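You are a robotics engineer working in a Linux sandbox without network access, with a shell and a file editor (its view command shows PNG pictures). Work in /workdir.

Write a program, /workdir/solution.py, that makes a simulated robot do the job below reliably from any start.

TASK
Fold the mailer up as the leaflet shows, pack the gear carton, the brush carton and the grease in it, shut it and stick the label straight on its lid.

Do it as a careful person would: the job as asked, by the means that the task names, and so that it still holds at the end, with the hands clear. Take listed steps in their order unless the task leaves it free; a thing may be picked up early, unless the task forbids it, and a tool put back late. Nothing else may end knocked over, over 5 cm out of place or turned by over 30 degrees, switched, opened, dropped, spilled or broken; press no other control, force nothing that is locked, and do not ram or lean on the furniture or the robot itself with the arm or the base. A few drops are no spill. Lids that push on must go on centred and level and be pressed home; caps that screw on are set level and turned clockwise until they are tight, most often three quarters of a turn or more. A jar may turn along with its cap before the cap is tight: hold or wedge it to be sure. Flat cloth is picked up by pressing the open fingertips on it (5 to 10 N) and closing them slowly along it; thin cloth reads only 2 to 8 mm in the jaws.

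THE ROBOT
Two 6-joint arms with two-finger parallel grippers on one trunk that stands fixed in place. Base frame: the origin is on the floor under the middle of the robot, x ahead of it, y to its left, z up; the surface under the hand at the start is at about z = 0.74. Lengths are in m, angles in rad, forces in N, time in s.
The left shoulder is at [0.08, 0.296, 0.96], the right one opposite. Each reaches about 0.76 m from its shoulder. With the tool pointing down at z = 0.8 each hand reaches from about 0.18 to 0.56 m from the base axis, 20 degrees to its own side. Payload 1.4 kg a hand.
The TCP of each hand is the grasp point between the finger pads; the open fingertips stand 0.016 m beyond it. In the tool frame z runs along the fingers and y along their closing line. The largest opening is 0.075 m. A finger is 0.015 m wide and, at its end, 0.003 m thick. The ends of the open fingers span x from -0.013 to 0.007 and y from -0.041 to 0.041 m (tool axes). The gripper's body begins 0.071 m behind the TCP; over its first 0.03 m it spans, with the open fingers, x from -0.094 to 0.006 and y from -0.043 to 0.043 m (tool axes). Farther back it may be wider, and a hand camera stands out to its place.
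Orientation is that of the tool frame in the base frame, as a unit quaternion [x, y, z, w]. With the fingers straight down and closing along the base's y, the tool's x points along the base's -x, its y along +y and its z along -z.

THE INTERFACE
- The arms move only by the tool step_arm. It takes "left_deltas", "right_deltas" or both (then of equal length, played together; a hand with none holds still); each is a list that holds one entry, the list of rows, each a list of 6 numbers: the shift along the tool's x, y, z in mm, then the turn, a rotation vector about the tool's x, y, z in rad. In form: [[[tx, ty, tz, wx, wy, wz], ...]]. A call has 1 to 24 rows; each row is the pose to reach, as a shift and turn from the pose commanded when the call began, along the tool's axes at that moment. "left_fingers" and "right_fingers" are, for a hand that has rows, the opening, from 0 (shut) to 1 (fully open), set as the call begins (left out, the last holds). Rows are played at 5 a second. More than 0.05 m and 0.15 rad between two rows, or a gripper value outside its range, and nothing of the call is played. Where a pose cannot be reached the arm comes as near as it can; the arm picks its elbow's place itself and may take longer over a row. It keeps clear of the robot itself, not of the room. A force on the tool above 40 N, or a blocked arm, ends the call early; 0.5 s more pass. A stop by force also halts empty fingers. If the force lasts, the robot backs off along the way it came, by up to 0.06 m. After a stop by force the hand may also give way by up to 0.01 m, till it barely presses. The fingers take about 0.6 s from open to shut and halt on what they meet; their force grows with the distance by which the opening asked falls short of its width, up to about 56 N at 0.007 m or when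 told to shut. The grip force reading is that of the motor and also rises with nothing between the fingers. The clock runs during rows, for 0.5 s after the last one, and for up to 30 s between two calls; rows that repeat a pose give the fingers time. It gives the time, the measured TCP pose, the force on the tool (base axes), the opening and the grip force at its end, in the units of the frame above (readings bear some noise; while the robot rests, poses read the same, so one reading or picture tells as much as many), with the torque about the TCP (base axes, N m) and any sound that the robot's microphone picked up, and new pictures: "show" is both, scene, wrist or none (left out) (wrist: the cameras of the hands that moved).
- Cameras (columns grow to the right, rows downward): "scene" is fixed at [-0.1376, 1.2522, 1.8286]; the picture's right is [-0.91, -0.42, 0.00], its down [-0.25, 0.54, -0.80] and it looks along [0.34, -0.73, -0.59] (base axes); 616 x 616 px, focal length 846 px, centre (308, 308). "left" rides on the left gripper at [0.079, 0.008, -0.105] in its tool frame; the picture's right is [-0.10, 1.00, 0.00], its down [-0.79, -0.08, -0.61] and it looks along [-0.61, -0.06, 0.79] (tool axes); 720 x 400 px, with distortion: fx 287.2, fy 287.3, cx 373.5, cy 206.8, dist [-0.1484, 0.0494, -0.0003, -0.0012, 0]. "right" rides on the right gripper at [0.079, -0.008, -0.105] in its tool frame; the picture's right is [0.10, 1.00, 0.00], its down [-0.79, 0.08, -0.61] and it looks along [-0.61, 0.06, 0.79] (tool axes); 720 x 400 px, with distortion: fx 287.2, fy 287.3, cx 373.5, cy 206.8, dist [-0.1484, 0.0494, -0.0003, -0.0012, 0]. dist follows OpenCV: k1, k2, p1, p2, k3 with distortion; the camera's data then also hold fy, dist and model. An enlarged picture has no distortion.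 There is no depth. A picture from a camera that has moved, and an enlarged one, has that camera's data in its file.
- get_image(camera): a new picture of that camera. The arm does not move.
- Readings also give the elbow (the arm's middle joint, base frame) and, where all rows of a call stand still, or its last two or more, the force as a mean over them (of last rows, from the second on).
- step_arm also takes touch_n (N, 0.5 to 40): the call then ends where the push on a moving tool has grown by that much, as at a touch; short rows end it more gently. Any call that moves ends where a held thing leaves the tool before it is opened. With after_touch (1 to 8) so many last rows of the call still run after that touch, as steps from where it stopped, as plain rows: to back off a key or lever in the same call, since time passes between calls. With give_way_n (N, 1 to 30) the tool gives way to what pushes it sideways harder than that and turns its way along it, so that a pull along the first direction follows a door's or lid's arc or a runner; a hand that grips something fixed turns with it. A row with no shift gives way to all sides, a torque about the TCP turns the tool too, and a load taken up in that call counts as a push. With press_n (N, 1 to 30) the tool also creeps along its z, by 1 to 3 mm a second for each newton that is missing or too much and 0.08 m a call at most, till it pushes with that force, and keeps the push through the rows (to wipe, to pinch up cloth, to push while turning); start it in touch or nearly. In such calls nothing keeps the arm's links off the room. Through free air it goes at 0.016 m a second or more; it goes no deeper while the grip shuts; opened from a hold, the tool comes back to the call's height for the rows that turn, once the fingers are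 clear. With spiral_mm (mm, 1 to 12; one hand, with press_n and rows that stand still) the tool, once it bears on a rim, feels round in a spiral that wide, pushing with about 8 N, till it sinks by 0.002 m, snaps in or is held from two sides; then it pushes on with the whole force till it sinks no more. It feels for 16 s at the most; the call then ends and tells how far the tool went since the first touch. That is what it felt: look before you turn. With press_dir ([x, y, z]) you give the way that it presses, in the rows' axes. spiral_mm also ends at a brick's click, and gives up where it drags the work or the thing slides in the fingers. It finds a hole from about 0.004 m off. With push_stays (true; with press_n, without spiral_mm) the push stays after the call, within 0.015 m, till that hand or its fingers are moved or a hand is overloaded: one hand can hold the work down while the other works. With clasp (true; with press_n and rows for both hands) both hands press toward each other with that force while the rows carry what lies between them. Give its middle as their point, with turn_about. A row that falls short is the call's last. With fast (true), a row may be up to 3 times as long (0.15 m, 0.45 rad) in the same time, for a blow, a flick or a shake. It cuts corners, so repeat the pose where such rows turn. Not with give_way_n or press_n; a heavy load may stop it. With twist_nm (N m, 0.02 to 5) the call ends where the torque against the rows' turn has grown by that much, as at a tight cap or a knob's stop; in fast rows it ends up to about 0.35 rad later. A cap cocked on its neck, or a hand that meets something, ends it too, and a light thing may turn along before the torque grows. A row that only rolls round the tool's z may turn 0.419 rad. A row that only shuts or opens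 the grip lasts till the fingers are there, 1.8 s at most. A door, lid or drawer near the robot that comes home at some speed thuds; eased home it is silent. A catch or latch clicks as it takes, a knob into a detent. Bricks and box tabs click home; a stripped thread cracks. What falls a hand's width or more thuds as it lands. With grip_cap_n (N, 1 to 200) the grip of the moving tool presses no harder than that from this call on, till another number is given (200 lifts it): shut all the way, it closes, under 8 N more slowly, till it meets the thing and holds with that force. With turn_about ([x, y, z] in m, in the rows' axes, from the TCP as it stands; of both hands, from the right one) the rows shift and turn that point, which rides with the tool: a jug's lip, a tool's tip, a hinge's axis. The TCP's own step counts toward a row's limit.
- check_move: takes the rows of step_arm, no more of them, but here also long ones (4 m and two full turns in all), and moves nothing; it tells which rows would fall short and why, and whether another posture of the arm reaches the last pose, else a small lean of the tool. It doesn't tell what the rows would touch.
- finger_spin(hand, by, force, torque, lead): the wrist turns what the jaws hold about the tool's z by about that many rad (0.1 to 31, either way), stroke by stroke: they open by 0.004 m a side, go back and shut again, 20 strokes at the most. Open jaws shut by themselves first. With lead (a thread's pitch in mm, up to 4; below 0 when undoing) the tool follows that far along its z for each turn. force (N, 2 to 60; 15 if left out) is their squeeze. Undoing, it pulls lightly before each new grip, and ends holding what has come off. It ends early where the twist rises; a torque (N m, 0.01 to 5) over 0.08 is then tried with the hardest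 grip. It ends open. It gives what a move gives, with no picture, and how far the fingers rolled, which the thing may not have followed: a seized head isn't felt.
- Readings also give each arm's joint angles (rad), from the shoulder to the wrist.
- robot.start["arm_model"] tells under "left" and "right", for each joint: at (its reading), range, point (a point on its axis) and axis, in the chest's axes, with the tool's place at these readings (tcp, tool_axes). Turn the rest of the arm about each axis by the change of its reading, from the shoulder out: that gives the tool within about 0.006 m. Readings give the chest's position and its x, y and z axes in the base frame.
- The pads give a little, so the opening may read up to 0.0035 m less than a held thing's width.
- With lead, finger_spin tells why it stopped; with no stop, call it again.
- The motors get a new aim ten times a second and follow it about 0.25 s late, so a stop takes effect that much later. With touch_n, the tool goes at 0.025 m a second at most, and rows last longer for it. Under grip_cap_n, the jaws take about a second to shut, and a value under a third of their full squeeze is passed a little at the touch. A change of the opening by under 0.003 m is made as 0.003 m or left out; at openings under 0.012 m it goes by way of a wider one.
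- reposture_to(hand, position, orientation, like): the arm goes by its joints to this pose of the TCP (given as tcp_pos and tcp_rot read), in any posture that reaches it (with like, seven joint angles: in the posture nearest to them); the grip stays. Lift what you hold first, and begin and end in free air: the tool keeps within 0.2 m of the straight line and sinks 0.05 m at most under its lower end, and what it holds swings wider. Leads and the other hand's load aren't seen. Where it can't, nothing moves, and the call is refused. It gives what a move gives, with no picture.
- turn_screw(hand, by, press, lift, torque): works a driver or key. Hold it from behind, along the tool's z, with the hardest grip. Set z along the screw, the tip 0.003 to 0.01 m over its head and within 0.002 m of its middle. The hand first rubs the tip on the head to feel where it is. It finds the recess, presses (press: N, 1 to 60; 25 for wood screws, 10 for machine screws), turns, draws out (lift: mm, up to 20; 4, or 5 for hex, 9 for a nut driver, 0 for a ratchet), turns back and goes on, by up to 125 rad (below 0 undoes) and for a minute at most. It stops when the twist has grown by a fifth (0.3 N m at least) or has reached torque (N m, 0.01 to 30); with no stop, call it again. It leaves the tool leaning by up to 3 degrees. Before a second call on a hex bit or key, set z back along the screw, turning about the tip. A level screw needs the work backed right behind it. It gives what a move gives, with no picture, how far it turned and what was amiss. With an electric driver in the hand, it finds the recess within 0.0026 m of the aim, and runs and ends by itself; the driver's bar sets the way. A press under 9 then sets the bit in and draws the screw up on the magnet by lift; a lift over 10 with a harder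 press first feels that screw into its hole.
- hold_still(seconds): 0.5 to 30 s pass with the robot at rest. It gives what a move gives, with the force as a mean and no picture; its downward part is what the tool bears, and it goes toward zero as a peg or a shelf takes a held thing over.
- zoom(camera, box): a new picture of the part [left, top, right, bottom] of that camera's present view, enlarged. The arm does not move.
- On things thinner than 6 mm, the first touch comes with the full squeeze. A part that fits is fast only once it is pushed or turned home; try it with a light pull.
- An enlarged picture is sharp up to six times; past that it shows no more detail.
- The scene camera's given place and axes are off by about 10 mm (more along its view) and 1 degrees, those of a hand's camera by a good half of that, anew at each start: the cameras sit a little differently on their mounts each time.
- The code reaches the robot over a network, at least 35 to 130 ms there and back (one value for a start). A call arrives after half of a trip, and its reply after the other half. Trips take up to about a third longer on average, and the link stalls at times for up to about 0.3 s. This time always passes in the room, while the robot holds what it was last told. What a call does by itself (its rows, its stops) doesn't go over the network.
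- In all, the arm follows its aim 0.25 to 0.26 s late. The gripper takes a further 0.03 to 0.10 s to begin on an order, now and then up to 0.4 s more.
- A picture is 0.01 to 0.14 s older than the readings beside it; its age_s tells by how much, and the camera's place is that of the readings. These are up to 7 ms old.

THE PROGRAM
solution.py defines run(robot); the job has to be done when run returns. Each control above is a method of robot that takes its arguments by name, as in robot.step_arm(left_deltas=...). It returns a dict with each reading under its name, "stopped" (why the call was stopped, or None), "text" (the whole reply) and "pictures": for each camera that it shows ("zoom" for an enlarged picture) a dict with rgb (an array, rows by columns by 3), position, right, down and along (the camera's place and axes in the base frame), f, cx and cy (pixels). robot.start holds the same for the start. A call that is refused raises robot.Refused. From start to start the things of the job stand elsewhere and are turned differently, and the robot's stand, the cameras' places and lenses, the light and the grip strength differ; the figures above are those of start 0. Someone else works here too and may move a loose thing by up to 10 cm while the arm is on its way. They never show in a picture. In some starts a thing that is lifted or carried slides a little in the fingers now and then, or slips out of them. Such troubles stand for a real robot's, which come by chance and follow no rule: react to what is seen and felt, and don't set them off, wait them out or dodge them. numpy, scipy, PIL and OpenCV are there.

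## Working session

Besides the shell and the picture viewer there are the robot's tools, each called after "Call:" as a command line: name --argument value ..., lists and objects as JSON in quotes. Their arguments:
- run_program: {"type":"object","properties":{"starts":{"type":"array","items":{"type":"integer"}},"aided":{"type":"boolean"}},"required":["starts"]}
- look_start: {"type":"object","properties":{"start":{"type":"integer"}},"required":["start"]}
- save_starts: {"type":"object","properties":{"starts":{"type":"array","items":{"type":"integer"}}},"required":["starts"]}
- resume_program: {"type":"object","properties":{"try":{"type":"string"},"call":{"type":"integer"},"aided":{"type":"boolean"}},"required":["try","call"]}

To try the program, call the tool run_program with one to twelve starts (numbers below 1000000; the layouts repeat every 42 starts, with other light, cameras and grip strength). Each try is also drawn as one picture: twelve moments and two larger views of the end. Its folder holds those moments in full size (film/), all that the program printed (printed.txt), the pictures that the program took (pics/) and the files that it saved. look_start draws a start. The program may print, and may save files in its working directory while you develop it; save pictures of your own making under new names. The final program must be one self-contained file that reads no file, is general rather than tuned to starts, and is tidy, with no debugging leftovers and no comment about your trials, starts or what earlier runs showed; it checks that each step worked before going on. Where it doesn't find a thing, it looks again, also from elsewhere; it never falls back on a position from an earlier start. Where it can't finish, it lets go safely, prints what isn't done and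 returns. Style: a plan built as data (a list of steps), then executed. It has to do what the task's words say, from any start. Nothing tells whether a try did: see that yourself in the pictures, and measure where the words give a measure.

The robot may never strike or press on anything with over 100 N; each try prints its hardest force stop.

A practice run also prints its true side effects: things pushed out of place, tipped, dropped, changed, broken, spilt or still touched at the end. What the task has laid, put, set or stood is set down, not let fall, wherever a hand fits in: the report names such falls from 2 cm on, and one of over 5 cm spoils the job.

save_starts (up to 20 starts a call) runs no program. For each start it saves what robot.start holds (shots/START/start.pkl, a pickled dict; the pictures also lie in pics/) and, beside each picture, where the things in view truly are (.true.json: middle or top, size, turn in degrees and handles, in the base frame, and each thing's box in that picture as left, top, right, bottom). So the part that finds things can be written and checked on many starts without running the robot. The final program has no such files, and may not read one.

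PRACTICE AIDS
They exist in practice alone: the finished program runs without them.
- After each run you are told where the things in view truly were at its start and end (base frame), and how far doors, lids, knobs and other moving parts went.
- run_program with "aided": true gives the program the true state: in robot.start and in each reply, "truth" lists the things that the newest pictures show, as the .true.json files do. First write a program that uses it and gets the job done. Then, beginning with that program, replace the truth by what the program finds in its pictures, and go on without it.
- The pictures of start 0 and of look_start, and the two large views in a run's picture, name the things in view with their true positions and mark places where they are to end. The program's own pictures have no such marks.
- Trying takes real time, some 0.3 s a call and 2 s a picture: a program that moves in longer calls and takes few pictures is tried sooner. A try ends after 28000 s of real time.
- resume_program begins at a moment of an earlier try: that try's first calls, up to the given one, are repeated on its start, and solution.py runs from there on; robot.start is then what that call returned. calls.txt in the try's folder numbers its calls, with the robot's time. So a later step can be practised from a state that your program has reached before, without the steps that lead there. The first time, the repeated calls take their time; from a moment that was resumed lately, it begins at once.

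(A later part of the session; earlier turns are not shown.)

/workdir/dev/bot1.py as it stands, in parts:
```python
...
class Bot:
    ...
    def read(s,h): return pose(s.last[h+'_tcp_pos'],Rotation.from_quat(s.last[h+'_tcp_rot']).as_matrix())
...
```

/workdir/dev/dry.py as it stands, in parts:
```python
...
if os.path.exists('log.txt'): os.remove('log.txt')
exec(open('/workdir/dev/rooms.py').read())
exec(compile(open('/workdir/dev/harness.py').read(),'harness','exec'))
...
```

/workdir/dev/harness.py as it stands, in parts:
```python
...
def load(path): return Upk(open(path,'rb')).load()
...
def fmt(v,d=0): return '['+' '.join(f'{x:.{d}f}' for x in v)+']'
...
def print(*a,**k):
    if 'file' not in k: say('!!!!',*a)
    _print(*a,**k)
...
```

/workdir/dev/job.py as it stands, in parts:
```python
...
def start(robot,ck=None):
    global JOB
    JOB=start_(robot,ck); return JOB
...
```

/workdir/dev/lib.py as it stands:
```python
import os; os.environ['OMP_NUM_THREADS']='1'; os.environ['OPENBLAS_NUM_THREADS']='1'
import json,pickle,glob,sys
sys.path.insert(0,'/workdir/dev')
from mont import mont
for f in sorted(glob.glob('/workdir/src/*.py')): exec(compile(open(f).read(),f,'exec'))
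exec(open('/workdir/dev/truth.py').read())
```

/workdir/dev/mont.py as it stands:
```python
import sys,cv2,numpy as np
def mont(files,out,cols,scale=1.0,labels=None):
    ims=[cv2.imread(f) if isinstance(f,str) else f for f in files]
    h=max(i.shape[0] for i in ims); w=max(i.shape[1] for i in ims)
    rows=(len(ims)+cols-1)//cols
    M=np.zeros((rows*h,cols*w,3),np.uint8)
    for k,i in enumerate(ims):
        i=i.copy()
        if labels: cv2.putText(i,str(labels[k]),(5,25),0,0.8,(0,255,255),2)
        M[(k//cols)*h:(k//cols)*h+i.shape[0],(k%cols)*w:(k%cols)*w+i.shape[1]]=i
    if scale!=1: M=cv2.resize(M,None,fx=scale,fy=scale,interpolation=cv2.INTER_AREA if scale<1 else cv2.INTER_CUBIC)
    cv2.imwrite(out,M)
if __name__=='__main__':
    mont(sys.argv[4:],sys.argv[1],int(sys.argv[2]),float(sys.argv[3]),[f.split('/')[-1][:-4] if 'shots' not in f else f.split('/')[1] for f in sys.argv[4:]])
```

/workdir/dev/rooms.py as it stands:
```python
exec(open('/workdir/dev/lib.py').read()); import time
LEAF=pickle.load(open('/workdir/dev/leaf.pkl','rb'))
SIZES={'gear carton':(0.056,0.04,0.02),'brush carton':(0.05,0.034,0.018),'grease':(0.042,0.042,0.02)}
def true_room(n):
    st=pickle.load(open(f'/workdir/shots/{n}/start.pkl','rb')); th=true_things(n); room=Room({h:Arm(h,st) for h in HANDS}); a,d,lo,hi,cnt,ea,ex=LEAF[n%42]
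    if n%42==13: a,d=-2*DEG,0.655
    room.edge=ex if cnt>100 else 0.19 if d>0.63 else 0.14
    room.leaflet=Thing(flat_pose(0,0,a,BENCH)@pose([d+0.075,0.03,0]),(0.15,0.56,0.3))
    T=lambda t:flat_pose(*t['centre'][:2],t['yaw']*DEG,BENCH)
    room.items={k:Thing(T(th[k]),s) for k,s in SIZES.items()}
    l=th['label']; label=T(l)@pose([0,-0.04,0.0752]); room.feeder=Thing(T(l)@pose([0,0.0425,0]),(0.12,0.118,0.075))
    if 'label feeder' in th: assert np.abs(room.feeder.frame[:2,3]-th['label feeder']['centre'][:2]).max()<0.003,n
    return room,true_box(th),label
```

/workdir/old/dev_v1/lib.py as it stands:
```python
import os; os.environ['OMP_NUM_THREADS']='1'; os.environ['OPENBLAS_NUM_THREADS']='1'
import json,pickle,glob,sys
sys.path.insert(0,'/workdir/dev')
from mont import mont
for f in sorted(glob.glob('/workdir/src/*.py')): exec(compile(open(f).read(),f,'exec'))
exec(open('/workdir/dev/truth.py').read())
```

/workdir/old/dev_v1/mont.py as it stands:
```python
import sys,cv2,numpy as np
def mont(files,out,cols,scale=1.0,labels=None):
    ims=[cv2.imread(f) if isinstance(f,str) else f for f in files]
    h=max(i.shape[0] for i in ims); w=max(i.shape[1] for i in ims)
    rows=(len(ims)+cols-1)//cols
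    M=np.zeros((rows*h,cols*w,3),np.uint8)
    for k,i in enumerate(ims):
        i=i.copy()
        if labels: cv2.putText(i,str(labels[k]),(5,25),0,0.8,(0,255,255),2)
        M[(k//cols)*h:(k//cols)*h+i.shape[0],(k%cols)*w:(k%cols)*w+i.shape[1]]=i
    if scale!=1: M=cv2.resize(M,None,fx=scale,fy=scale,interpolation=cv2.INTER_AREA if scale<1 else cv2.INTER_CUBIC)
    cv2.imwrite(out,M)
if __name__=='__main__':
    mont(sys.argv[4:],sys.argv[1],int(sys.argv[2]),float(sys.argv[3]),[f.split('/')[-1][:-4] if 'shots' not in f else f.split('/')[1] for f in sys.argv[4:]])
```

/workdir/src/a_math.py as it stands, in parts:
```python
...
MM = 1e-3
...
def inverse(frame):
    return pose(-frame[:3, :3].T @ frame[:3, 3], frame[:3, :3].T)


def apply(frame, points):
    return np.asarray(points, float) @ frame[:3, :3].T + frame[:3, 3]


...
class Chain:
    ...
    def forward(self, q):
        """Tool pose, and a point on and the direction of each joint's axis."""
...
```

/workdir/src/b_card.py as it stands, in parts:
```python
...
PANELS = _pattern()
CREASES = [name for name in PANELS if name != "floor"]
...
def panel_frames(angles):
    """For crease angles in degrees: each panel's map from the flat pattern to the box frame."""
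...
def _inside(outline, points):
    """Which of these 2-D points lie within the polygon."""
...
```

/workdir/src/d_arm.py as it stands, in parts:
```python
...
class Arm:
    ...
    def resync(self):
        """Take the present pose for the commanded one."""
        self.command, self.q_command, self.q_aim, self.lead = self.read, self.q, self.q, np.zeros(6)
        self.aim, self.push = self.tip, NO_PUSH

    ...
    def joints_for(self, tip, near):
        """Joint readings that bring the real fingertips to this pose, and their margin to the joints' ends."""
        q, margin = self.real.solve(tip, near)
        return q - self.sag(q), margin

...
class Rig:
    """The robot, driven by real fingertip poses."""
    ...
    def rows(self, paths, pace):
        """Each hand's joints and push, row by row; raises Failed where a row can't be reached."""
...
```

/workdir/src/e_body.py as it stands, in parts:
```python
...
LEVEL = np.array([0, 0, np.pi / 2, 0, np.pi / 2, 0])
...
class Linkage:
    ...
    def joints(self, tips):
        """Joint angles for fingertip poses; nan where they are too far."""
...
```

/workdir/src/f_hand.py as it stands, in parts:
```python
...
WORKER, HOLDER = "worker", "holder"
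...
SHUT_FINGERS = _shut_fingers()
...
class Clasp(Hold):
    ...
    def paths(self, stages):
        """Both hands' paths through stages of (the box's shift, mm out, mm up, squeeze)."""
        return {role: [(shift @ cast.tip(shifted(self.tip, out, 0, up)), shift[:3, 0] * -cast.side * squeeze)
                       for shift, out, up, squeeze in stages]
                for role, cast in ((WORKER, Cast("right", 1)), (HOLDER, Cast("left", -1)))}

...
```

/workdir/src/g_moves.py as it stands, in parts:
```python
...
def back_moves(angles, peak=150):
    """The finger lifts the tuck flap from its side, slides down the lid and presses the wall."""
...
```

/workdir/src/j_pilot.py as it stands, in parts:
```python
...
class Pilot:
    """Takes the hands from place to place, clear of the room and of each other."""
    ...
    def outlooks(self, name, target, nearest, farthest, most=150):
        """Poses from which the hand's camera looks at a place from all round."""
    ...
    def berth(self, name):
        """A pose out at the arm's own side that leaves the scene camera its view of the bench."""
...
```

```bash
cd /workdir; grep -h -A1 '!!!!\|Error' /tmp/dry/{10,11,12,15,23,26,29,30,32,34,37,4}/log.txt | grep '!!!!\|Error' | cut -c1-150; free -m; ps aux --sort=-rss | head -3 | cut -c1-150; for n in 0; do awk '/## raise the back/{p=1} /## turn in the right e/{p=0} p' runs/059_start$n/log.txt | grep -v '^        ' | cut -c1-130 | head -70; done
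```

```text
!!!! Setback at 'pack the three items': the left hand can't reach [0.62 0.02 1.05]
!!!! Setback at 'pack the three items': the left hand can't reach [0.5  0.03 1.33]
!!!! Setback at 'pack the three items': the left hand can't reach [0.48 0.14 1.4 ]
!!!! Setback at 'pack the three items': the left hand can't reach [0.72 0.13 1.25]
!!!! Setback at 'loosen the creases': the hands find no place at which to fold the mailer
!!!! Setback at 'loosen the creases': the hands find no place at which to fold the mailer
!!!! Setback at 'loosen the creases': the hands find no place at which to fold the mailer
!!!! Setback at 'loosen the creases': the hands find no place at which to fold the mailer
!!!! Stopped because the hands find no place at which to fold the mailer. Not done: loosen the creases, raise the front wall, raise the back wall, tur
!!!! Setback at 'pack the three items': the left hand can't reach [ 0.41 -0.13  1.05]
!!!! Setback at 'loosen the creases': the brush carton can't be gripped where it lies
!!!! Setback at 'pack the three items': the brush carton can't be gripped where it lies
!!!! Setback at 'pack the three items': the brush carton can't be gripped where it lies
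!!!! Setback at 'pack the three items': the brush carton can't be gripped where it lies
!!!! Setback at 'pack the three items': the brush carton can't be gripped where it lies
!!!! Stopped because the brush carton can't be gripped where it lies. Not done: pack the three items, turn in the lid's right wing, turn in the lid's 
!!!! Setback at 'pack the three items': the left hand can't reach [0.58 0.04 1.16]
!!!! Setback at 'pack the three items': the left hand can't reach [ 0.53 -0.12  1.2 ]
!!!! Setback at 'loosen the creases': the brush carton can't be gripped where it lies
!!!! Setback at 'pack the three items': the brush carton can't be gripped where it lies
!!!! Setback at 'pack the three items': the brush carton can't be gripped where it lies
!!!! Setback at 'pack the three items': the brush carton can't be gripped where it lies
!!!! Setback at 'pack the three items': the brush carton can't be gripped where it lies
!!!! Stopped because the brush carton can't be gripped where it lies. Not done: pack the three items, turn in the lid's right wing, turn in the lid's 
!!!! Setback at 'pack the three items': the left hand can't reach [0.56 0.01 1.03]
!!!! Setback at 'pack the three items': the left hand can't reach [ 0.49 -0.17  1.11]
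!!!! Setback at 'pack the three items': the left hand can't reach [ 0.46 -0.11  1.04]
!!!! Setback at 'pack the three items': the left hand can't reach [ 0.4  -0.17  1.07]
               total        used        free      shared  buff/cache   available
Mem:            3984         296        3685          13         228        3687
Swap:              0           0           0
USER       PID %CPU %MEM    VSZ   RSS TTY      STAT START   TIME COMMAND
root         1  0.2  0.3  66628 14048 ?        S<Ll Dec25   1:13 /process_api --firecracker-init --addr 0.0.0.0:2024 --max-ws-buffer-size 32768 --bloc
## raise the back wall | call 219 t 442 pics 57 cpu 63 real 676
  take L-1 Pin 219
     . 222 L [-27 29 14] m[1 0 0] F[0 -0 -0] w43.8  box[-0.0 -0.1 -0.2]
     . 223 L [-26 30 86] m[1 -1 0] F[-0 -0 0] w43.8  box[-0.0 -0.1 -0.2]
   measure [225, 226] [368 19 38] moved[0.0 0.0 -0.0] 
     . 227 R [189 6 12] m[1 0 0] F[0 -0 0] w36.1  box[0.0 0.0 -0.0]
     . 228 R [188 5 4] m[2 1 0] F[0 0 0] w36.1  box[0.0 0.0 -0.0]
     . 229 R [187 4 2] m[3 1 2] F[0 -0 -4] w36.1  box[0.0 0.0 -0.0]
     . 230 R [188 4 1] m[2 2 3] F[-0 -0 -9] w36.1  box[0.0 0.0 -0.0]
     . 231 R [187 4 1] m[3 2 4] F[-0 -0 -14] w36.1  box[0.0 0.0 -0.0]
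  do back_moves  L-1 Pin try 0 231
     . 233 L [-63 238 43] m[0 0 -1] F[0 0 -1] w0.0  box[0.2 -0.4 0.1]
     . 234 L [-58 38 185] m[3 6 2] F[-0 0 1] w0.0  box[-0.0 -0.2 0.2]
     . 235 L [-58 16 33] m[8 12 4] F[-0 0 0] w0.0 back=21 box[-0.1 -0.2 0.2]
     . 236 L [-82 -12 4] m[32 31 23] F[0 -0 -0] w0.0  box[-0.2 -0.2 0.2]
     . 238 L [-71 123 139] m[1 -1 -0] F[0 -0 -1] w0.0  box[0.2 -0.4 0.1]
     . 239 L [-132 122 160] m[2 -1 -1] F[1 -0 -1] w0.0  box[-0.0 -0.2 0.2]
   measure [242, 243, 244] [368 19 39] moved[-0.0 -0.1 0.2] back=21
  do back_moves  L-1 Pin try 1 244
     . 247 L [-61 241 25] m[-2 0 -1] F[-1 -0 1] w0.0  box[0.2 -0.3 -0.1]
     . 248 L [-56 41 187] m[1 4 0] F[-0 -0 -0] w0.0  box[0.0 -0.0 0.0]
     . 249 L [-58 17 33] m[7 11 5] F[-0 -0 0] w0.0  box[-0.1 -0.0 0.0]
     . 250 L [-79 -4 3] m[29 21 20] F[0 -2 -3] w0.0  box[-0.1 -0.0 0.0]
     . 252 L [-71 114 139] m[2 1 1] F[0 0 0] w0.0  box[0.2 -0.1 0.2]
     . 253 L [-130 115 161] m[1 0 -0] F[1 -0 -1] w0.0  box[0.2 -0.3 -0.1]
   measure [256, 257, 258] [368 19 39] moved[-0.0 -0.1 0.1] back=22
  do back_moves  L-1 Pin try 2 258
     . 261 L [-63 240 29] m[0 0 -0] F[0 0 -0] w0.0  box[0.3 -0.2 -0.1]
     . 262 L [-56 40 185] m[1 4 2] F[-1 0 1] w0.0  box[0.0 0.0 -0.1]
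     . 263 L [-59 17 33] m[9 11 4] F[-0 -0 -0] w0.0  box[-0.1 0.0 -0.1]
     . 264 L [-76 4 3] m[26 11 17] F[0 -3 -6] w0.0  box[-0.1 0.0 -0.0]
     . 266 L [-68 104 141] m[1 1 1] F[-0 0 1] w0.0  box[0.2 -0.0 0.1]
     . 267 L [-128 106 161] m[0 -1 2] F[-1 0 1] w0.0  box[0.0 0.0 -0.1]
   measure [270, 271, 272] [368 19 39] moved[0.0 0.1 -0.1] back=22
!!!! Setback at 'raise the back wall': the card doesn't stay as it should
  let go 272
   measure [278, 279] [368 20 39] moved[-0.6 0.4 -0.1] front=80 back=22 lid=-1 tuck=-0 rfe=-1 rbe=0 ro=0 rt=-0 ri=0 rw=0 lfe=-1 lb
  take L-1 Pin 279
   measure [281, 282] [368 20 39] moved[0.0 0.0 0.0] 
     . 283 R [188 6 13] m[2 -1 -0] F[0 0 -0] w36.1  box[0.0 0.0 0.0]
     . 284 R [188 6 5] m[2 0 -0] F[0 0 -0] w36.1  box[0.0 0.0 0.0]
     . 285 R [189 5 2] m[1 1 2] F[0 -0 -4] w36.1  box[0.0 0.0 0.0]
     . 286 R [188 5 1] m[2 1 3] F[-0 -0 -9] w36.1  box[0.0 0.0 0.0]
     . 287 R [189 4 1] m[1 1 4] F[-0 -1 -13] w36.1  box[0.0 0.0 0.0]
  do back_moves  L-1 Pin try 0 287
     . 289 L [-63 240 28] m[0 1 0] F[0 0 -0] w0.0  box[0.0 0.0 0.0]
     . 290 L [-56 40 185] m[1 4 1] F[-0 -0 0] w0.0  box[0.3 -0.2 0.0]
     . 291 L [-59 18 33] m[8 10 4] F[0 -0 -1] w0.0  box[0.3 -0.3 0.1]
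     . 292 L [-83 -11 4] m[33 29 24] F[0 -0 -0] w0.0  box[0.2 -0.2 0.1]
     . 294 L [-71 124 138] m[1 -1 -0] F[1 -0 -1] w0.0  box[0.0 0.0 0.0]
     . 295 L [-129 125 157] m[-0 -2 1] F[-1 -0 1] w0.0  box[0.0 0.0 0.0]
   measure [298, 299, 300] [368 19 39] moved[0.3 -0.2 0.1] back=22
  do back_moves  L-1 Pin try 1 300
     . 303 L [-63 242 28] m[1 -1 0] F[0 -0 -0] w0.0  box[-0.3 0.2 -0.1]
     . 304 L [-57 45 184] m[2 -0 2] F[-0 -1 1] w0.0 ro=2 lid=8 box[0.5 -0.4 -0.1] tilt 3
     . 305 L [-50 12 47] m[-0 16 -10] F[0 0 -5] w0.0 ro=-0 back=137 lid=5 lbe=-3 rbe=-3 box[0.1 -0.4 -0.2]
     . 306 L [-49 4 39] m[-1 13 -15] F[1 -5 -18] w0.0 back=145 lbe=-14 lid=10 rbe=-14 box[0.1 -0.3 -0.2]
     . 308 L [-71 114 140] m[2 0 1] F[1 -0 -1] w0.0 lid=1 box[0.5 -0.4 -0.1]
     . 309 L [-128 115 161] m[-0 -1 0] F[0 0 -0] w0.0  box[0.5 -0.4 -0.1]
   measure [312, 313, 314] [367 19 39] moved[0.0 -0.7 -0.0] back=86
```

```bash
cd /workdir; awk '/## turn in the right e/{p=1} /## pack/{p=0} p' runs/059_start0/log.txt | grep -v '^        ' | cut -c1-120 | grep -v '^     \. ' ; awk '/## roll and lock the right/{p=1} /## pack/{p=0} p' runs/059_start0/log.txt | sed -n '10,62p' | cut -c1-130
```

```text
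## turn in the right ears | call 314 t 674 pics 78 cpu 69 real 999
  take R+1 WallPinch 314
   measure [318, 319] [368 19 38] moved[0.2 0.4 -0.3] 
  carry to [354 62 -7] 323
   measure [328, 329, 330] [351 62 -7] moved[0.2 -2.5 -0.1] 
  do ear_moves {'end': 'front'} R+1 WallPinch try 0 330
   measure [340, 341, 342] [352 62 -7] moved[-0.3 0.6 0.2] rfe=94
  do ear_moves {'end': 'back'} R+1 WallPinch try 0 342
   measure [351, 352, 353] [352 62 -7] moved[0.0 0.0 -0.0] rbe=86
## turn in the left ears | call 353 t 758 pics 89 cpu 71 real 1170
  take L-1 WallPinch 353
   measure [360, 361] [352 62 -7] moved[-0.1 0.0 -0.1] 
  carry to [394 22 23] 365
   measure [370, 371, 372] [390 18 22] moved[2.5 -5.2 -0.8] 
  do ear_moves {'end': 'front'} L-1 WallPinch try 0 372
   measure [381, 382, 383] [390 18 22] moved[0.0 0.0 0.0] lfe=93
  do ear_moves {'end': 'back'} L-1 WallPinch try 0 383
   measure [394, 395, 396] [390 18 22] moved[0.0 0.0 0.0] lbe=91
## roll and lock the left wall | call 396 t 854 pics 100 cpu 73 real 1346
  carry to [414 42 8] 396
   measure [403, 404, 405] [416 43 8] moved[-1.2 2.5 0.3] 
  do raise_side_moves  L-1 WallPinch try 0 405
   measure [418, 419, 420] [425 40 7] moved[4.2 8.4 -1.1] lo=47
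  do square_back_moves  L-1 WallPinch try 0 420
   measure [430, 431, 432] [424 41 7] moved[-0.3 -0.8 0.3] back=87
  do lock_side_moves  L-1 WallPinch try 0 432
   !! 443 stopped in row 3 (left hand): the held thing left the tool; the commanded pose is now the 
   >> 453 heard: click, click
   measure [458, 459, 460] [424 44 8] moved[-2.9 0.6 0.7] lo=90 lt=81 li=99
## roll and lock the right wall | call 460 t 991 pics 112 cpu 76 real 1615
  take R+1 WallPinch 460
   measure [470, 471] [424 44 8] moved[-0.2 -0.1 -0.2] 
  carry to [374 142 38] 475
   measure [480, 481, 482] [370 144 39] moved[-4.0 -2.0 0.6] 
  do raise_side_moves  R+1 WallPinch try 0 482
   measure [493, 494, 495] [372 153 40] moved[-5.5 7.0 1.7] ro=89
  do lock_side_moves  R+1 WallPinch try 0 495
   !! 504 stopped in row 2 (right hand): the held thing left the tool; the commanded pose is now the
   !! 507 stopped in row 3 (right hand): the held thing left the tool; the commanded pose is now the
   !! 510 stopped in row 2 (right hand): the held thing left the tool; the commanded pose is now the
   !! 538 stopped in row 16 (right hand): the held thing left the tool; the commanded pose is now th
   measure [541, 542, 543] [378 125 37] moved[25.5 -13.2 -2.9] ro=40 rt=7 ri=10
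  do lock_side_moves  R+1 WallPinch try 1 543
   measure [582, 583, 584] [368 151 40] moved[-27.1 7.8 2.5] ro=90 rt=8 ri=12
  do lock_side_moves  R+1 WallPinch try 2 584
   !! 593 stopped in row 2 (right hand): the held thing left the tool; the commanded pose is now the
   !! 596 stopped in row 2 (right hand): the held thing left the tool; the commanded pose is now the
   !! 603 stopped in row 4 (right hand): the held thing left the tool; the commanded pose is now the
   measure [628, 629, 630] [372 148 38] moved[4.7 1.6 -2.3] ro=88 rt=-6 ri=-15
!!!! Setback at 'roll and lock the right wall': the card doesn't stay as it should
  let go 630
   measure [640, 641] [372 149 38] moved[-0.5 -0.1 -0.0] front=90 back=89 lid=-0 tuck=-0 rfe=90 rbe=86 ro=50 rt=4 ri=2 r
  take R+1 WallPinch 641
   measure [643, 644] [372 148 38] moved[0.3 0.2 0.1] 
   measure [650, 651, 652] [370 148 38] moved[-0.6 -1.9 0.5] 
  do lock_side_moves  R+1 WallPinch try 0 652
   !! 662 stopped in row 3 (right hand): the held thing left the tool; the commanded pose is now the
   >> 664 heard: click, click
   measure [668, 669, 670] [371 148 38] moved[0.3 0.6 0.1] ro=90 rt=80 ri=99
     . 475 L [-52 -58 35] m[0 1 2] F[-0 0 -7] w2.4  box[-0.5 -1.4 0.8]
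  carry to [374 142 38] 475
     . 476 L [-123 -115 36] m[2 4 1] F[1 1 -1] w2.4  box[-106.6 -40.2 30.7]
     . 477 L [-55 -59 35] m[3 2 2] F[-0 0 -7] w2.4  box[-4.0 -2.0 0.6]
   measure [480, 481, 482] [370 144 39] moved[-4.0 -2.0 0.6] 
  do raise_side_moves  R+1 WallPinch try 0 482
     . 484 R [233 -28 54] m[1 2 3] F[0 0 1] w0.0  box[0.0 0.0 0.0]
     . 485 L [-51 -31 79] m[2 2 1] F[0 0 1] w2.4  box[1.0 7.0 0.4] tilt 24
     . 486 R [200 -31 2] m[-2 5 5] F[-1 1 0] w0.0  box[1.1 8.2 0.4] tilt 24
     . 487 L [-53 -51 39] m[4 -3 0] F[1 -0 -2] w2.4 ri=4 rt=4 ro=8 box[-3.2 8.6 2.1]
     . 487 R [203 -17 10] m[2 7 3] F[-1 2 1] w0.0  box[-3.2 8.6 2.1]
     . 488 L [-55 -52 35] m[7 -2 2] F[1 -0 -9] w2.6  box[-6.0 7.1 2.2] tilt 1
     . 489 R [88 -13 93] m[-1 3 5] F[-1 -1 1] w0.0 rt=6 rfe=89 ro=89 box[-6.0 7.1 2.2]
     . 491 R [203 -14 109] m[-1 4 5] F[-0 1 1] w0.0 ri=1 rt=1 back=88 box[-5.8 7.2 2.0]
   measure [493, 494, 495] [372 153 40] moved[-5.5 7.0 1.7] ro=89
  do lock_side_moves  R+1 WallPinch try 0 495
     . 497 R [135 -13 79] m[-0 3 6] F[0 -0 1] w52.4 ro=49 box[-0.1 0.2 0.2]
     . 498 R [117 -15 81] m[4 5 8] F[0 -1 2] w52.6 ro=58 box[-0.1 0.2 0.2]
     . 499 R [87 -14 76] m[5 11 10] F[-1 1 -1] w52.6 ro=75 rbe=88 box[-0.1 0.2 0.2]
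     . 500 R [86 -20 41] m[-7 16 17] F[-0 -0 1] w52.6 rt=3 ro=77 ri=3 box[-0.1 0.2 0.2]
     . 501 R [94 -19 39] m[-17 15 5] F[-1 3 -4] w48.6 rt=6 ro=74 ri=5 box[-0.1 0.2 0.2]
     . 502 R [98 -18 36] m[-20 15 -5] F[-3 7 -10] w41.8 rt=13 ro=66 ri=12 box[-0.1 0.2 0.2]
     . 503 R [107 -18 32] m[-27 14 -13] F[-4 10 -14] w36.7 rfe=87 rt=18 ro=60 ri=14 rbe=86 box[-0.1 0.2 0.2]
   !! 504 stopped in row 2 (right hand): the held thing left the tool; the commanded pose is now the
     . 506 R [102 -14 37] m[-19 11 -16] F[-3 9 -12] w27.5 rt=16 ro=69 ri=5 box[0.5 2.9 0.5]
   !! 507 stopped in row 3 (right hand): the held thing left the tool; the commanded pose is now the
     . 509 R [97 -11 41] m[-10 7 -19] F[-2 10 -13] w17.8 rt=11 ro=78 ri=0 rbe=88 box[0.8 5.6 0.6]
   !! 510 stopped in row 2 (right hand): the held thing left the tool; the commanded pose is now the
     . 512 R [96 -8 42] m[-6 4 -20] F[-2 9 -11] w13.2 rt=6 rfe=89 ro=83 box[1.4 7.7 0.6]
     . 513 R [92 -7 42] m[-2 3 -20] F[-1 9 -13] w5.3 rt=2 ro=90 ri=-5 rbe=90 box[0.9 8.4 0.8]
     . 514 R [91 -7 41] m[-0 3 -19] F[-1 8 -22] w5.3  box[1.0 8.6 0.9]
     . 515 R [94 -7 42] m[-3 3 -20] F[-1 9 -17] w10.3 rt=4 ro=85 ri=-2 box[1.0 8.6 0.9]
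     . 516 R [95 -6 43] m[-5 3 -21] F[-1 9 -11] w10.3  box[1.0 8.6 0.9]
     . 518 R [95 -5 43] m[-6 1 -21] F[-1 8 -10] w14.3 rt=7 ro=82 box[0.9 8.8 0.8]
     . 519 R [93 -5 43] m[-3 1 -21] F[-1 9 -13] w5.3 rt=1 ro=90 ri=-5 box[0.6 8.9 1.0]
     . 520 R [90 -5 41] m[1 1 -20] F[-1 8 -22] w5.3  box[0.7 9.1 1.2]
     . 521 R [93 -5 42] m[-3 2 -20] F[-1 8 -16] w11.2 rt=5 ro=85 ri=-2 box[0.5 9.3 1.2]
     . 522 R [95 -5 43] m[-4 1 -21] F[-1 9 -11] w11.2  box[0.5 9.3 1.2]
     . 524 R [95 -5 43] m[-6 1 -21] F[-2 9 -11] w14.5 rt=7 ro=82 ri=-1 box[0.7 9.5 1.2]
     . 525 R [92 -4 43] m[-2 1 -21] F[-1 8 -12] w5.3 rt=1 ro=90 ri=-4 box[0.9 9.7 1.3]
     . 526 R [90 -4 41] m[0 0 -20] F[-1 8 -22] w5.3  box[0.6 9.8 1.5]
     . 527 R [94 -4 42] m[-4 0 -20] F[-1 8 -16] w11.9 rt=5 ro=84 ri=-2 box[0.5 10.0 1.4]
     . 528 R [95 -3 43] m[-4 -0 -21] F[-1 8 -10] w11.9  box[0.5 10.0 1.4]
     . 530 R [92 -2 44] m[-2 -2 -22] F[-1 7 -10] w14.1 ro=86 box[0.5 10.3 1.0]
     . 531 R [91 -3 43] m[-1 -1 -21] F[-1 8 -12] w5.3 rt=1 ro=90 ri=-5 box[0.4 10.7 1.2]
     . 532 R [89 -2 42] m[1 -1 -20] F[-1 7 -21] w5.3  box[0.4 10.7 1.2]
     . 533 R [93 -3 42] m[-3 -1 -20] F[-1 8 -16] w10.3 rt=5 ro=86 ri=-2 box[0.4 10.7 1.2]
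     . 534 R [94 -2 43] m[-3 -1 -21] F[-1 8 -10] w10.3  box[0.2 10.9 1.5]
     . 536 R [98 -2 41] m[-8 -2 -19] F[-1 7 -9] w28.6 rt=13 ro=72 ri=4 rbe=88 box[0.2 10.9 1.5]
     . 537 R [94 -5 110] m[-4 1 7] F[-0 -1 2] w28.4 rt=10 box[0.3 10.6 1.2]
   !! 538 stopped in row 16 (right hand): the held thing left the tool; the commanded pose is now th
   measure [541, 542, 543] [378 125 37] moved[25.5 -13.2 -2.9] ro=40 rt=7 ri=10
  do lock_side_moves  R+1 WallPinch try 1 543
```

```bash
cd /workdir; awk '/## pack/{p=1} p' runs/059_start0/log.txt | grep -v '^        ' | cut -c1-140 | awk '/## turn in the lid.s right/{q=1} q|| !/^     \. /' | head -135
```

```text
## pack the three items | call 670 t 1334 pics 139 cpu 83 real 2367
  take L-1 WallPinch 670
   measure [677, 678] [371 149 39] moved[-1.0 0.8 0.2] 
  carry to [354 122 45] 682
   measure [687, 688, 689] [352 121 46] moved[-1.1 -1.8 0.2] 
  do gear carton  L-1 - try 0 692
   notice gear carton 695 [349 383 108] [0.9 2.8 -179.6]
   notice gear carton 698 [348 382 108] [1.2 3.0 -179.6]
   packed gear carton [43 -5 12] 0
  do brush carton  L-1 - try 0 713
   notice brush carton 717 [600 305 -156] [-0.1 0.6 -0.1]
   packed brush carton [-7 -4 11] 0
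  do grease  L-1 - try 0 730
   notice grease 734 [418 324 95] [-1.6 -1.0 -48.6]
   packed grease [-54 -4 12] 0
## turn in the lid's right wing | call 747 t 1489 pics 154 cpu 88 real 2561
  take L-1 WallPinch 747
   measure [753, 754] [351 121 46] moved[0.0 -0.5 -0.0] 
     . 755 R [50 -57 66] m[2 0 1] F[0 -0 1] w31.9  box[0.0 0.0 -0.0]
     . 756 R [50 -56 37] m[2 -0 -0] F[0 0 -0] w31.9  box[0.0 0.0 -0.0]
     . 757 R [50 -56 36] m[2 -0 1] F[0 0 0] w2.6  box[0.0 0.0 -0.0]
     . 758 R [50 -57 35] m[2 0 2] F[0 0 -8] w2.6  box[0.0 0.0 -0.0]
  carry to [354 22 8] 758
     . 759 R [75 -150 37] m[3 4 0] F[0 0 -0] w2.6 front=91 box[66.4 -75.5 -36.8]
     . 760 R [52 -62 36] m[0 5 1] F[0 0 -7] w2.6  box[0.1 -8.0 0.8]
   measure [763, 764, 765] [346 21 9] moved[0.1 -8.1 0.9] 
     . 766 R [51 -46 36] m[-1 4 1] F[-0 0 -0] w2.6  box[1.6 9.9 -1.2]
     . 767 R [52 -53 35] m[-1 4 2] F[0 0 -7] w2.6  box[1.9 1.9 -0.4]
   measure [769, 770, 771] [356 20 7] moved[1.9 1.9 -0.4] 
  take R+1 TuckPinch 771
     . 774 R [50 -55 36] m[-0 4 1] F[0 0 0] w2.6  box[0.1 0.0 -0.1]
     . 775 R [50 -53 37] m[-0 2 0] F[-0 0 -0] w27.5  box[0.1 0.0 -0.1]
     . 776 R [50 -51 117] m[-0 0 -0] F[-0 0 -0] w27.5  box[0.1 0.0 -0.1]
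   measure [779, 780] [356 20 7] moved[0.0 0.0 -0.0] 
     . 781 L [-61 57 200] m[1 2 5] F[-1 -0 2] w50.2  box[0.0 0.0 -0.0]
     . 782 L [-36 58 189] m[1 0 1] F[0 0 -0] w50.2  box[0.0 0.0 -0.0]
     . 783 L [-36 57 189] m[1 -0 1] F[0 0 0] w2.2  box[0.5 -0.1 0.6]
     . 784 L [-36 57 189] m[1 -1 1] F[0 0 -4] w2.2  box[0.5 -0.1 0.6]
   measure [786, 787, 788] [356 20 8] moved[0.5 -0.1 0.6] 
  do wing_moves  R+1 TuckPinch try 0 788
     . 790 R [121 75 127] m[-0 -0 -1] F[-0 -0 -0] w0.0  box[0.2 -0.0 -0.5]
     . 791 R [50 36 125] m[0 0 1] F[-1 1 1] w0.0 rw=154 back=90 box[-0.2 -2.0 -0.5]
     . 793 R [158 8 145] m[0 1 2] F[0 -0 1] w0.0 lid=-1 rw=87 box[-0.1 -2.0 -0.5]
   measure [795, 796, 797] [354 20 8] moved[-0.2 -2.1 -0.4] rw=87
## turn in the lid's left wing | call 797 t 1596 pics 170 cpu 90 real 2743
  take L-1 TuckPinch 797
     . 798 L [-37 58 189] m[2 1 1] F[0 -0 0] w2.2  box[0.0 0.0 -0.0]
     . 799 L [-37 58 189] m[1 1 1] F[0 0 0] w30.1  box[0.0 0.0 -0.0]
     . 800 L [-125 18 219] m[-0 2 1] F[-0 -0 1] w30.1  box[0.0 0.0 -0.0]
   measure [802, 803] [354 20 8] moved[0.1 0.1 -0.1] 
     . 804 R [59 58 204] m[1 1 1] F[1 -0 1] w49.5  box[-0.1 0.0 0.0]
     . 805 R [34 58 190] m[1 1 0] F[0 -0 0] w49.5  box[-0.1 0.0 0.0]
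     . 806 R [34 57 190] m[1 -1 0] F[-0 0 -0] w2.2  box[-0.1 0.0 0.0]
     . 807 R [35 58 189] m[0 -1 1] F[0 -0 -4] w2.2  box[-0.1 0.0 0.0]
   measure [809, 810, 811] [354 20 8] moved[-0.1 0.0 0.0] 
  do wing_moves  L-1 TuckPinch try 0 811
     . 813 L [-123 71 124] m[2 1 2] F[0 0 0] w0.0  box[0.1 -0.0 -0.0]
     . 814 L [-52 35 124] m[1 0 2] F[0 1 1] w0.0 lw=155 box[0.2 -1.1 0.5]
     . 816 L [-159 7 145] m[0 0 1] F[-1 -0 1] w0.0 lw=87 box[-0.0 -1.0 -0.0]
   measure [818, 819, 820] [353 20 8] moved[-0.0 -1.0 -0.0] lw=87
  do bend_tuck_moves  L-1 TuckPinch try 0 820
     . 824 R [34 54 176] m[2 2 1] F[-1 2 -3] w2.2 tuck=69 lid=2 box[0.0 0.6 0.3] tilt 8
     . 826 R [35 55 186] m[-0 -0 0] F[0 -1 0] w2.2 tuck=38 lid=-2 box[-0.4 1.2 0.5] tilt 2
   measure [828, 829, 830] [354 20 8] moved[-0.5 1.6 0.3] tuck=38
## lower the lid | call 830 t 1667 pics 181 cpu 93 real 2889
     . 831 R [36 53 186] m[-0 0 0] F[-0 0 -0] w2.2  box[-0.0 0.5 -0.3] tilt 1
     . 832 R [35 53 186] m[1 0 0] F[0 0 0] w30.1 tuck=36 box[-0.0 0.5 -0.3]
     . 833 R [124 13 215] m[2 -0 1] F[1 -1 1] w30.1 lt=81 box[-0.3 0.5 -0.3]
  do lower_lid_moves  L-1 - try 0 833
     . 836 L [-2 54 202] m[2 2 3] F[0 0 0] w0.0  box[-0.0 0.5 -0.3]
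     . 837 L [5 -74 80] m[-5 -4 -8] F[1 2 -3] w0.0 tuck=47 lid=73 lw=88 rw=88 box[-0.3 0.5 -0.3]
     . 839 L [-20 -75 165] m[-0 -1 2] F[-2 -1 2] w0.0 tuck=38 lid=41 box[-0.3 0.4 0.1]
   measure [841, 842] [355 21 8] moved[-0.3 0.4 0.1] lid=41
## tuck the flap in | call 842 t 1694 pics 183 cpu 94 real 2915
  take L-1 Backstop 842
   measure [844, 845] [355 20 7] moved[0.4 0.1 -0.6] 
     . 846 R [-0 92 29] m[0 1 1] F[-0 0 0] w42.2  box[-0.1 -0.0 0.2]
     . 847 R [-0 88 29] m[0 -3 1] F[-0 -0 0] w42.2  box[0.2 -1.2 -0.4]
  do curl_tuck_moves  L-1 Backstop try 0 847
     . 849 L [13 -85 136] m[1 2 2] F[-1 -0 1] w0.0  box[0.2 -1.1 -0.4]
     . 850 L [11 -75 101] m[3 7 3] F[1 3 -2] w0.0 tuck=68 lid=44 box[0.1 -2.1 -0.3]
     . 850 R [-1 87 31] m[1 -2 -1] F[0 -2 1] w42.0  box[0.1 -2.1 -0.3]
     . 851 L [12 -45 77] m[2 1 3] F[-0 3 -0] w0.0 tuck=115 lid=42 box[0.4 -2.1 -0.8]
     . 851 R [-1 85 32] m[1 -0 -2] F[-0 -3 -0] w42.0  box[0.4 -2.1 -0.8]
     . 853 L [12 -88 165] m[2 -1 1] F[-0 -0 0] w0.0 tuck=63 box[0.7 -2.2 -0.5]
     . 853 R [-0 86 32] m[0 -2 -2] F[-0 -0 -0] w42.2  box[0.7 -2.2 -0.5]
   measure [855, 856, 857] [353 19 7] moved[0.7 -2.2 -0.5] tuck=63
  do tuck_in_moves  L-1 Backstop try 0 857
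     . 859 L [-1 -43 146] m[1 2 3] F[0 -0 0] w0.0  box[0.0 0.0 -0.0]
     . 860 L [-4 -53 109] m[4 1 6] F[-0 1 0] w0.0 tuck=82 lid=53 box[-0.3 0.0 -0.3]
     . 860 R [-3 88 32] m[2 -2 -2] F[0 -2 -0] w42.2  box[-0.3 0.0 -0.3]
     . 861 L [-1 -45 91] m[1 1 2] F[0 3 -0] w0.0 tuck=109 lid=60 box[-0.3 0.0 -0.3]
     . 861 R [-3 87 32] m[1 -0 -2] F[-0 -3 -1] w41.8  box[-0.3 0.0 -0.3]
     . 862 L [3 -45 84] m[-3 -2 -2] F[-2 2 1] w0.0 tuck=113 box[-0.3 0.0 -0.3]
     . 862 R [-3 86 32] m[1 0 -2] F[-0 -3 -1] w42.0  box[-0.3 0.0 -0.3]
     . 863 L [5 -45 70] m[-5 -7 -7] F[-1 2 0] w0.0  box[-0.3 0.0 -0.3]
     . 863 R [-3 85 32] m[1 1 -2] F[0 -3 -0] w42.0  box[-0.3 0.0 -0.3]
     . 864 L [-2 -72 62] m[2 2 4] F[-1 -1 1] w0.0 tuck=66 lid=40 box[-0.2 0.7 -0.3]
     . 864 R [-2 88 32] m[0 -2 -2] F[-0 -0 -0] w42.2  box[-0.2 0.7 -0.3]
   measure [867, 868, 869] [353 20 7] moved[-0.3 0.0 -0.4] lid=42 tuck=66
  do tuck_in_moves  L-1 Backstop try 1 869
     . 871 L [-1 -43 142] m[1 0 2] F[-0 -0 1] w0.0  box[0.0 0.4 -0.3]
     . 872 L [-3 -52 109] m[3 0 3] F[1 1 -1] w0.0 tuck=83 lid=52 box[0.0 0.3 0.1]
     . 872 R [-3 88 32] m[1 -1 -2] F[-0 -2 -0] w42.0  box[0.0 0.3 0.1]
     . 873 L [-1 -43 93] m[1 -1 0] F[1 4 -1] w0.0 tuck=111 lid=58 box[0.0 0.3 0.1]
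     . 873 R [-3 87 32] m[1 -0 -2] F[-0 -3 -0] w42.0  box[0.0 0.3 0.1]
     . 874 L [2 -42 86] m[-2 -4 -4] F[-0 3 -0] w0.0 tuck=115 box[0.0 0.3 0.1]
     . 874 R [-3 87 32] m[1 -0 -2] F[-0 -4 -0] w42.0  box[0.0 0.3 0.1]
     . 875 L [5 -44 72] m[-5 -9 -9] F[0 2 -0] w0.0  box[0.4 0.3 -0.4]
     . 875 R [-3 86 32] m[1 0 -2] F[-0 -3 -0] w42.0  box[0.4 0.3 -0.4]
     . 876 L [-1 -72 63] m[1 2 3] F[-1 -0 1] w0.0 tuck=68 lid=40 box[-0.2 1.0 -0.4]
     . 876 R [-3 89 32] m[1 -2 -2] F[0 -0 -0] w42.2  box[-0.2 1.0 -0.4]
   measure [878, 879, 880] [354 20 6] moved[0.0 0.8 -0.5] lid=40 tuck=68
  do tuck_in_moves  L-1 Backstop try 2 880
     . 882 L [-0 -42 143] m[0 1 4] F[-2 -1 2] w0.0  box[0.0 0.0 -0.0]
     . 883 L [-2 -51 110] m[2 0 3] F[-1 0 0] w0.0 tuck=84 lid=52 box[-0.2 0.2 0.2]
     . 883 R [-5 87 32] m[2 -2 -2] F[0 -2 -0] w42.2  box[-0.2 0.2 0.2]
     . 884 L [-0 -42 95] m[0 -3 -2] F[0 4 -2] w0.0 tuck=115 lid=55 box[-0.2 0.2 0.2]
     . 884 R [-5 86 32] m[2 -1 -2] F[0 -4 -0] w42.0  box[-0.2 0.2 0.2]
     . 885 L [3 -41 88] m[-3 -5 -6] F[1 3 -1] w0.0 tuck=117 box[0.1 0.2 -0.3]
     . 885 R [-5 85 32] m[2 0 -2] F[-0 -3 -1] w42.0  box[0.1 0.2 -0.3]
     . 886 L [4 -44 71] m[-4 -9 -9] F[0 2 -1] w0.0  box[0.1 -0.1 -0.4]
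     . 886 R [-4 86 32] m[2 -0 -2] F[-0 -3 -0] w42.0  box[0.1 -0.1 -0.4]
     . 887 L [-1 -72 64] m[1 1 2] F[0 -0 0] w0.0 tuck=69 lid=40 box[0.1 0.2 -0.3]
     . 887 R [-4 88 33] m[1 -2 -3] F[-0 -0 -1] w42.2  box[0.1 0.2 -0.3]
   measure [889, 890, 891] [354 20 6] moved[0.1 0.2 -0.5] lid=40 tuck=69
!!!! Setback at 'tuck the flap in': the card doesn't stay as it should
  let go 891
   measure [901, 902] [348 20 6] moved[-0.6 -6.0 -0.0] front=90 back=91 lid=40 tuck=69 rfe=90 rbe=90 ro=90 rt=81 ri=98 rw=87 lfe=90 lbe=90 l
  take L-1 Backstop 902
   measure [904, 905] [348 20 6] moved[0.0 0.0 -0.0] 
     . 906 R [-0 93 30] m[0 -0 -0] F[-0 0 -0] w42.2  box[0.4 -0.0 -0.0]
     . 907 R [-0 90 29] m[0 -5 1] F[0 -1 1] w42.2  box[0.4 -0.0 -0.0]
  do tuck_in_moves  L-1 Backstop try 0 907
     . 909 L [-2 -42 143] m[2 2 2] F[0 0 0] w0.0  box[0.2 -0.1 -0.5]
```

```bash
cd /workdir; cat > dev/t40.py <<'EOF'
exec(open('/workdir/dev/lib.py').read())
ang={n:0.0 for n in CREASES}; ang.update(back=21,front=80)
mv=back_moves(ang)
for (tip,push),a in zip(mv[1].paths[WORKER],np.linspace(21,92,10)):
    F=panel_frames({**ang,'lid':6,'back':a})['tuck']; L=inverse(F)@tip
    p=apply(L,SHUT_FINGERS); d=np.where(_inside(PANELS['tuck'][3],p[:,:2]/MM),p[:,2],-1); k=d.argmax()
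    print(round(a),fmt(tip[:3,3]*1e3) if 0 else (tip[:3,3]*1e3).round(),'in panel',(L[:3,3]*1e3).round(),'dir',L[:3,2].round(2),'contact',(p[k]*1e3).round(),(SHUT_FINGERS[k]*1e3).round())
EOF
python3 dev/t40.py; ls runs/059_start0/film; grep -n "^23[0-9] \|^84[0-3] " runs/059_start0/calls.txt | cut -c1-100
```

```text
21 [ 63. 234.  60.] in panel [ 63. 242. -21.] dir [-0.81 -0.1  -0.58] contact [ 77. 239.  -1.] [  8.   5. -22.]
29 [ 63. 224.  84.] in panel [ 63. 242. -21.] dir [-0.8  -0.2  -0.56] contact [ 77. 242.  -1.] [  8.   5. -22.]
37 [ 63. 211. 106.] in panel [ 63. 242. -21.] dir [-0.78 -0.34 -0.53] contact [ 76. 246.  -1.] [  8.   5. -22.]
45 [ 63. 194. 127.] in panel [ 63. 242. -20.] dir [-0.75 -0.47 -0.47] contact [ 77. 250.  -1.] [  8.   5. -22.]
53 [ 63. 174. 145.] in panel [ 63. 242. -18.] dir [-0.72 -0.58 -0.38] contact [ 77. 253.  -1.] [  8.   5. -22.]
60 [ 63. 151. 161.] in panel [ 63. 242. -16.] dir [-0.68 -0.68 -0.28] contact [ 76. 256.  -1.] [  8.   5. -22.]
68 [ 63. 126. 173.] in panel [ 63. 242. -14.] dir [-0.64 -0.75 -0.17] contact [ 76. 259.  -1.] [  8.   5. -22.]
76 [ 63.  99. 181.] in panel [ 63. 242. -11.] dir [-0.59 -0.8  -0.04] contact [ 75. 261.  -1.] [  8.   5. -22.]
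84 [ 63.  70. 185.] in panel [ 63. 242.  -8.] dir [-0.55 -0.83  0.09] contact [ 75. 262.  -1.] [  8.   5. -22.]
92 [ 55.  44. 185.] in panel [ 55. 242.  -8.] dir [-0.51 -0.83  0.22] contact [ 56. 243.  -1.] [ 6.  2. -0.]
00_0s.png
01_50s.png
02_104s.png
03_203s.png
04_323s.png
05_506s.png
06_712s.png
07_927s.png
08_1145s.png
09_1409s.png
10_1735s.png
11_2075s.png
230:230 464.1 s step_arm
231:231 465.3 s step_arm
232:232 470.4 s step_arm
233:233 472.2 s step_arm
234:234 477.1 s step_arm
235:235 480.9 s step_arm
236:236 482.7 s step_arm
237:237 486.3 s hold_still
238:238 491.2 s step_arm
239:239 492.9 s step_arm
840:840 1693.9 s step_arm
841:841 1694.0 s get_image
842:842 1694.1 s zoom
843:843 1696.6 s step_arm
```

View /workdir/runs/059_start0/film.png

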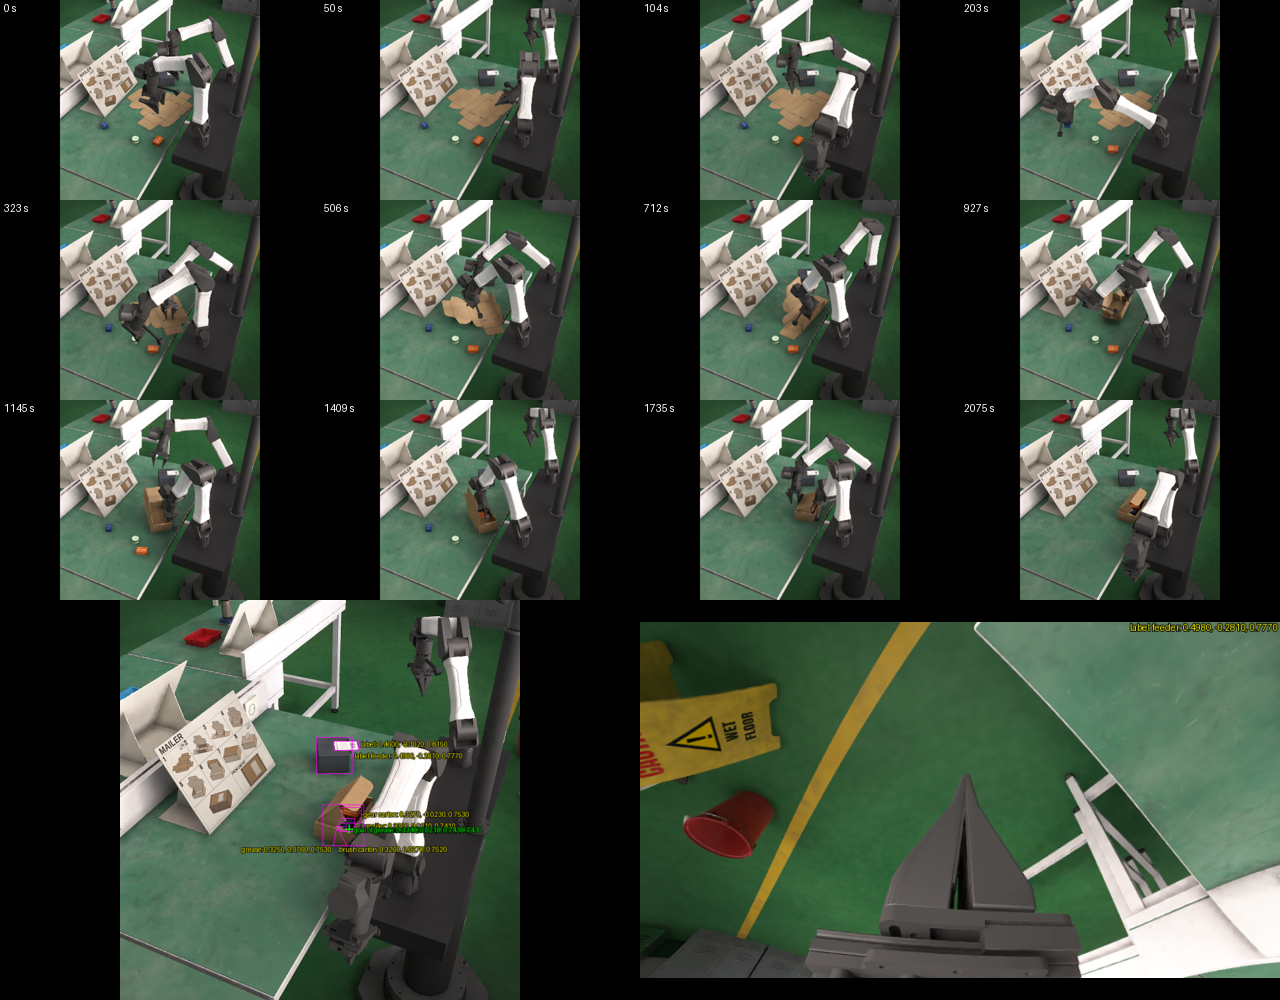

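```bash
cd /workdir; cat > dev/t41.py <<'EOF'
exec(open('/workdir/dev/rooms.py').read())
class R: pass
for n in (25,10):
    room,blank,label=true_room(n); rb=R(); rb.start=pickle.load(open(f'/workdir/shots/{n}/start.pkl','rb')); rb.start['text']=''
    rig=Rig(rb); room.arms=rig.arms; room.box=blank; pilot=Pilot(rig,room,np.array([-0.14,1.25,1.83]))
    a=rig.arms['right']; print(a.linkage.low.round(2),a.linkage.high.round(2),LEVEL, np.angle(a.linkage.fore/a.linkage.upper),a.linkage.signs)
    def put(name,tip):
        a=rig.arms[name]; q=a.linkage.joints(tip[None])[0]; q,m=a.joints_for(tip,q); a.q=q; a.read=a.chain.forward(q)[0]; a.resync()
    put('left',pilot.berth('left'))
    tips,q=pilot.outlooks('right',blank[:3,3],0.2,0.36,150); bad=0
    for k in range(1,len(tips)-1):
        put('right',tips[k])
        try:
            path=pilot.path('right',tips[k+1],0.0); rows=rig.rows({'right':path},0.04); Q=np.array([r['right'][0] for r in rows])
            if np.abs(Q[-1]-q[k+1]).max()>0.1 or np.abs(np.diff(Q,axis=0)).max(initial=0)>0.2: print('branch',Q[-1].round(2),q[k+1].round(2))
        except Failed as e: bad+=1; print(e,q[k].round(2),q[k+1].round(2))
    print(n,bad,len(tips))
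EOF
python3 dev/t41.py
```

```text
[-2.58 -1.54  0.03 -1.54  0.03 -2.06] [3.02 2.06 3.05 1.54 3.11 2.06] [0.   0.   1.57 0.   1.57 0.  ] -1.330470576869995 [ 1.  1.  1.  1. -1.  1.]
25 0 150
[-2.58 -1.54  0.03 -1.54  0.03 -2.06] [3.02 2.06 3.05 1.54 3.11 2.06] [0.   0.   1.57 0.   1.57 0.  ] -1.3310077973390446 [ 1.  1.  1.  1. -1.  1.]
10 0 150
```

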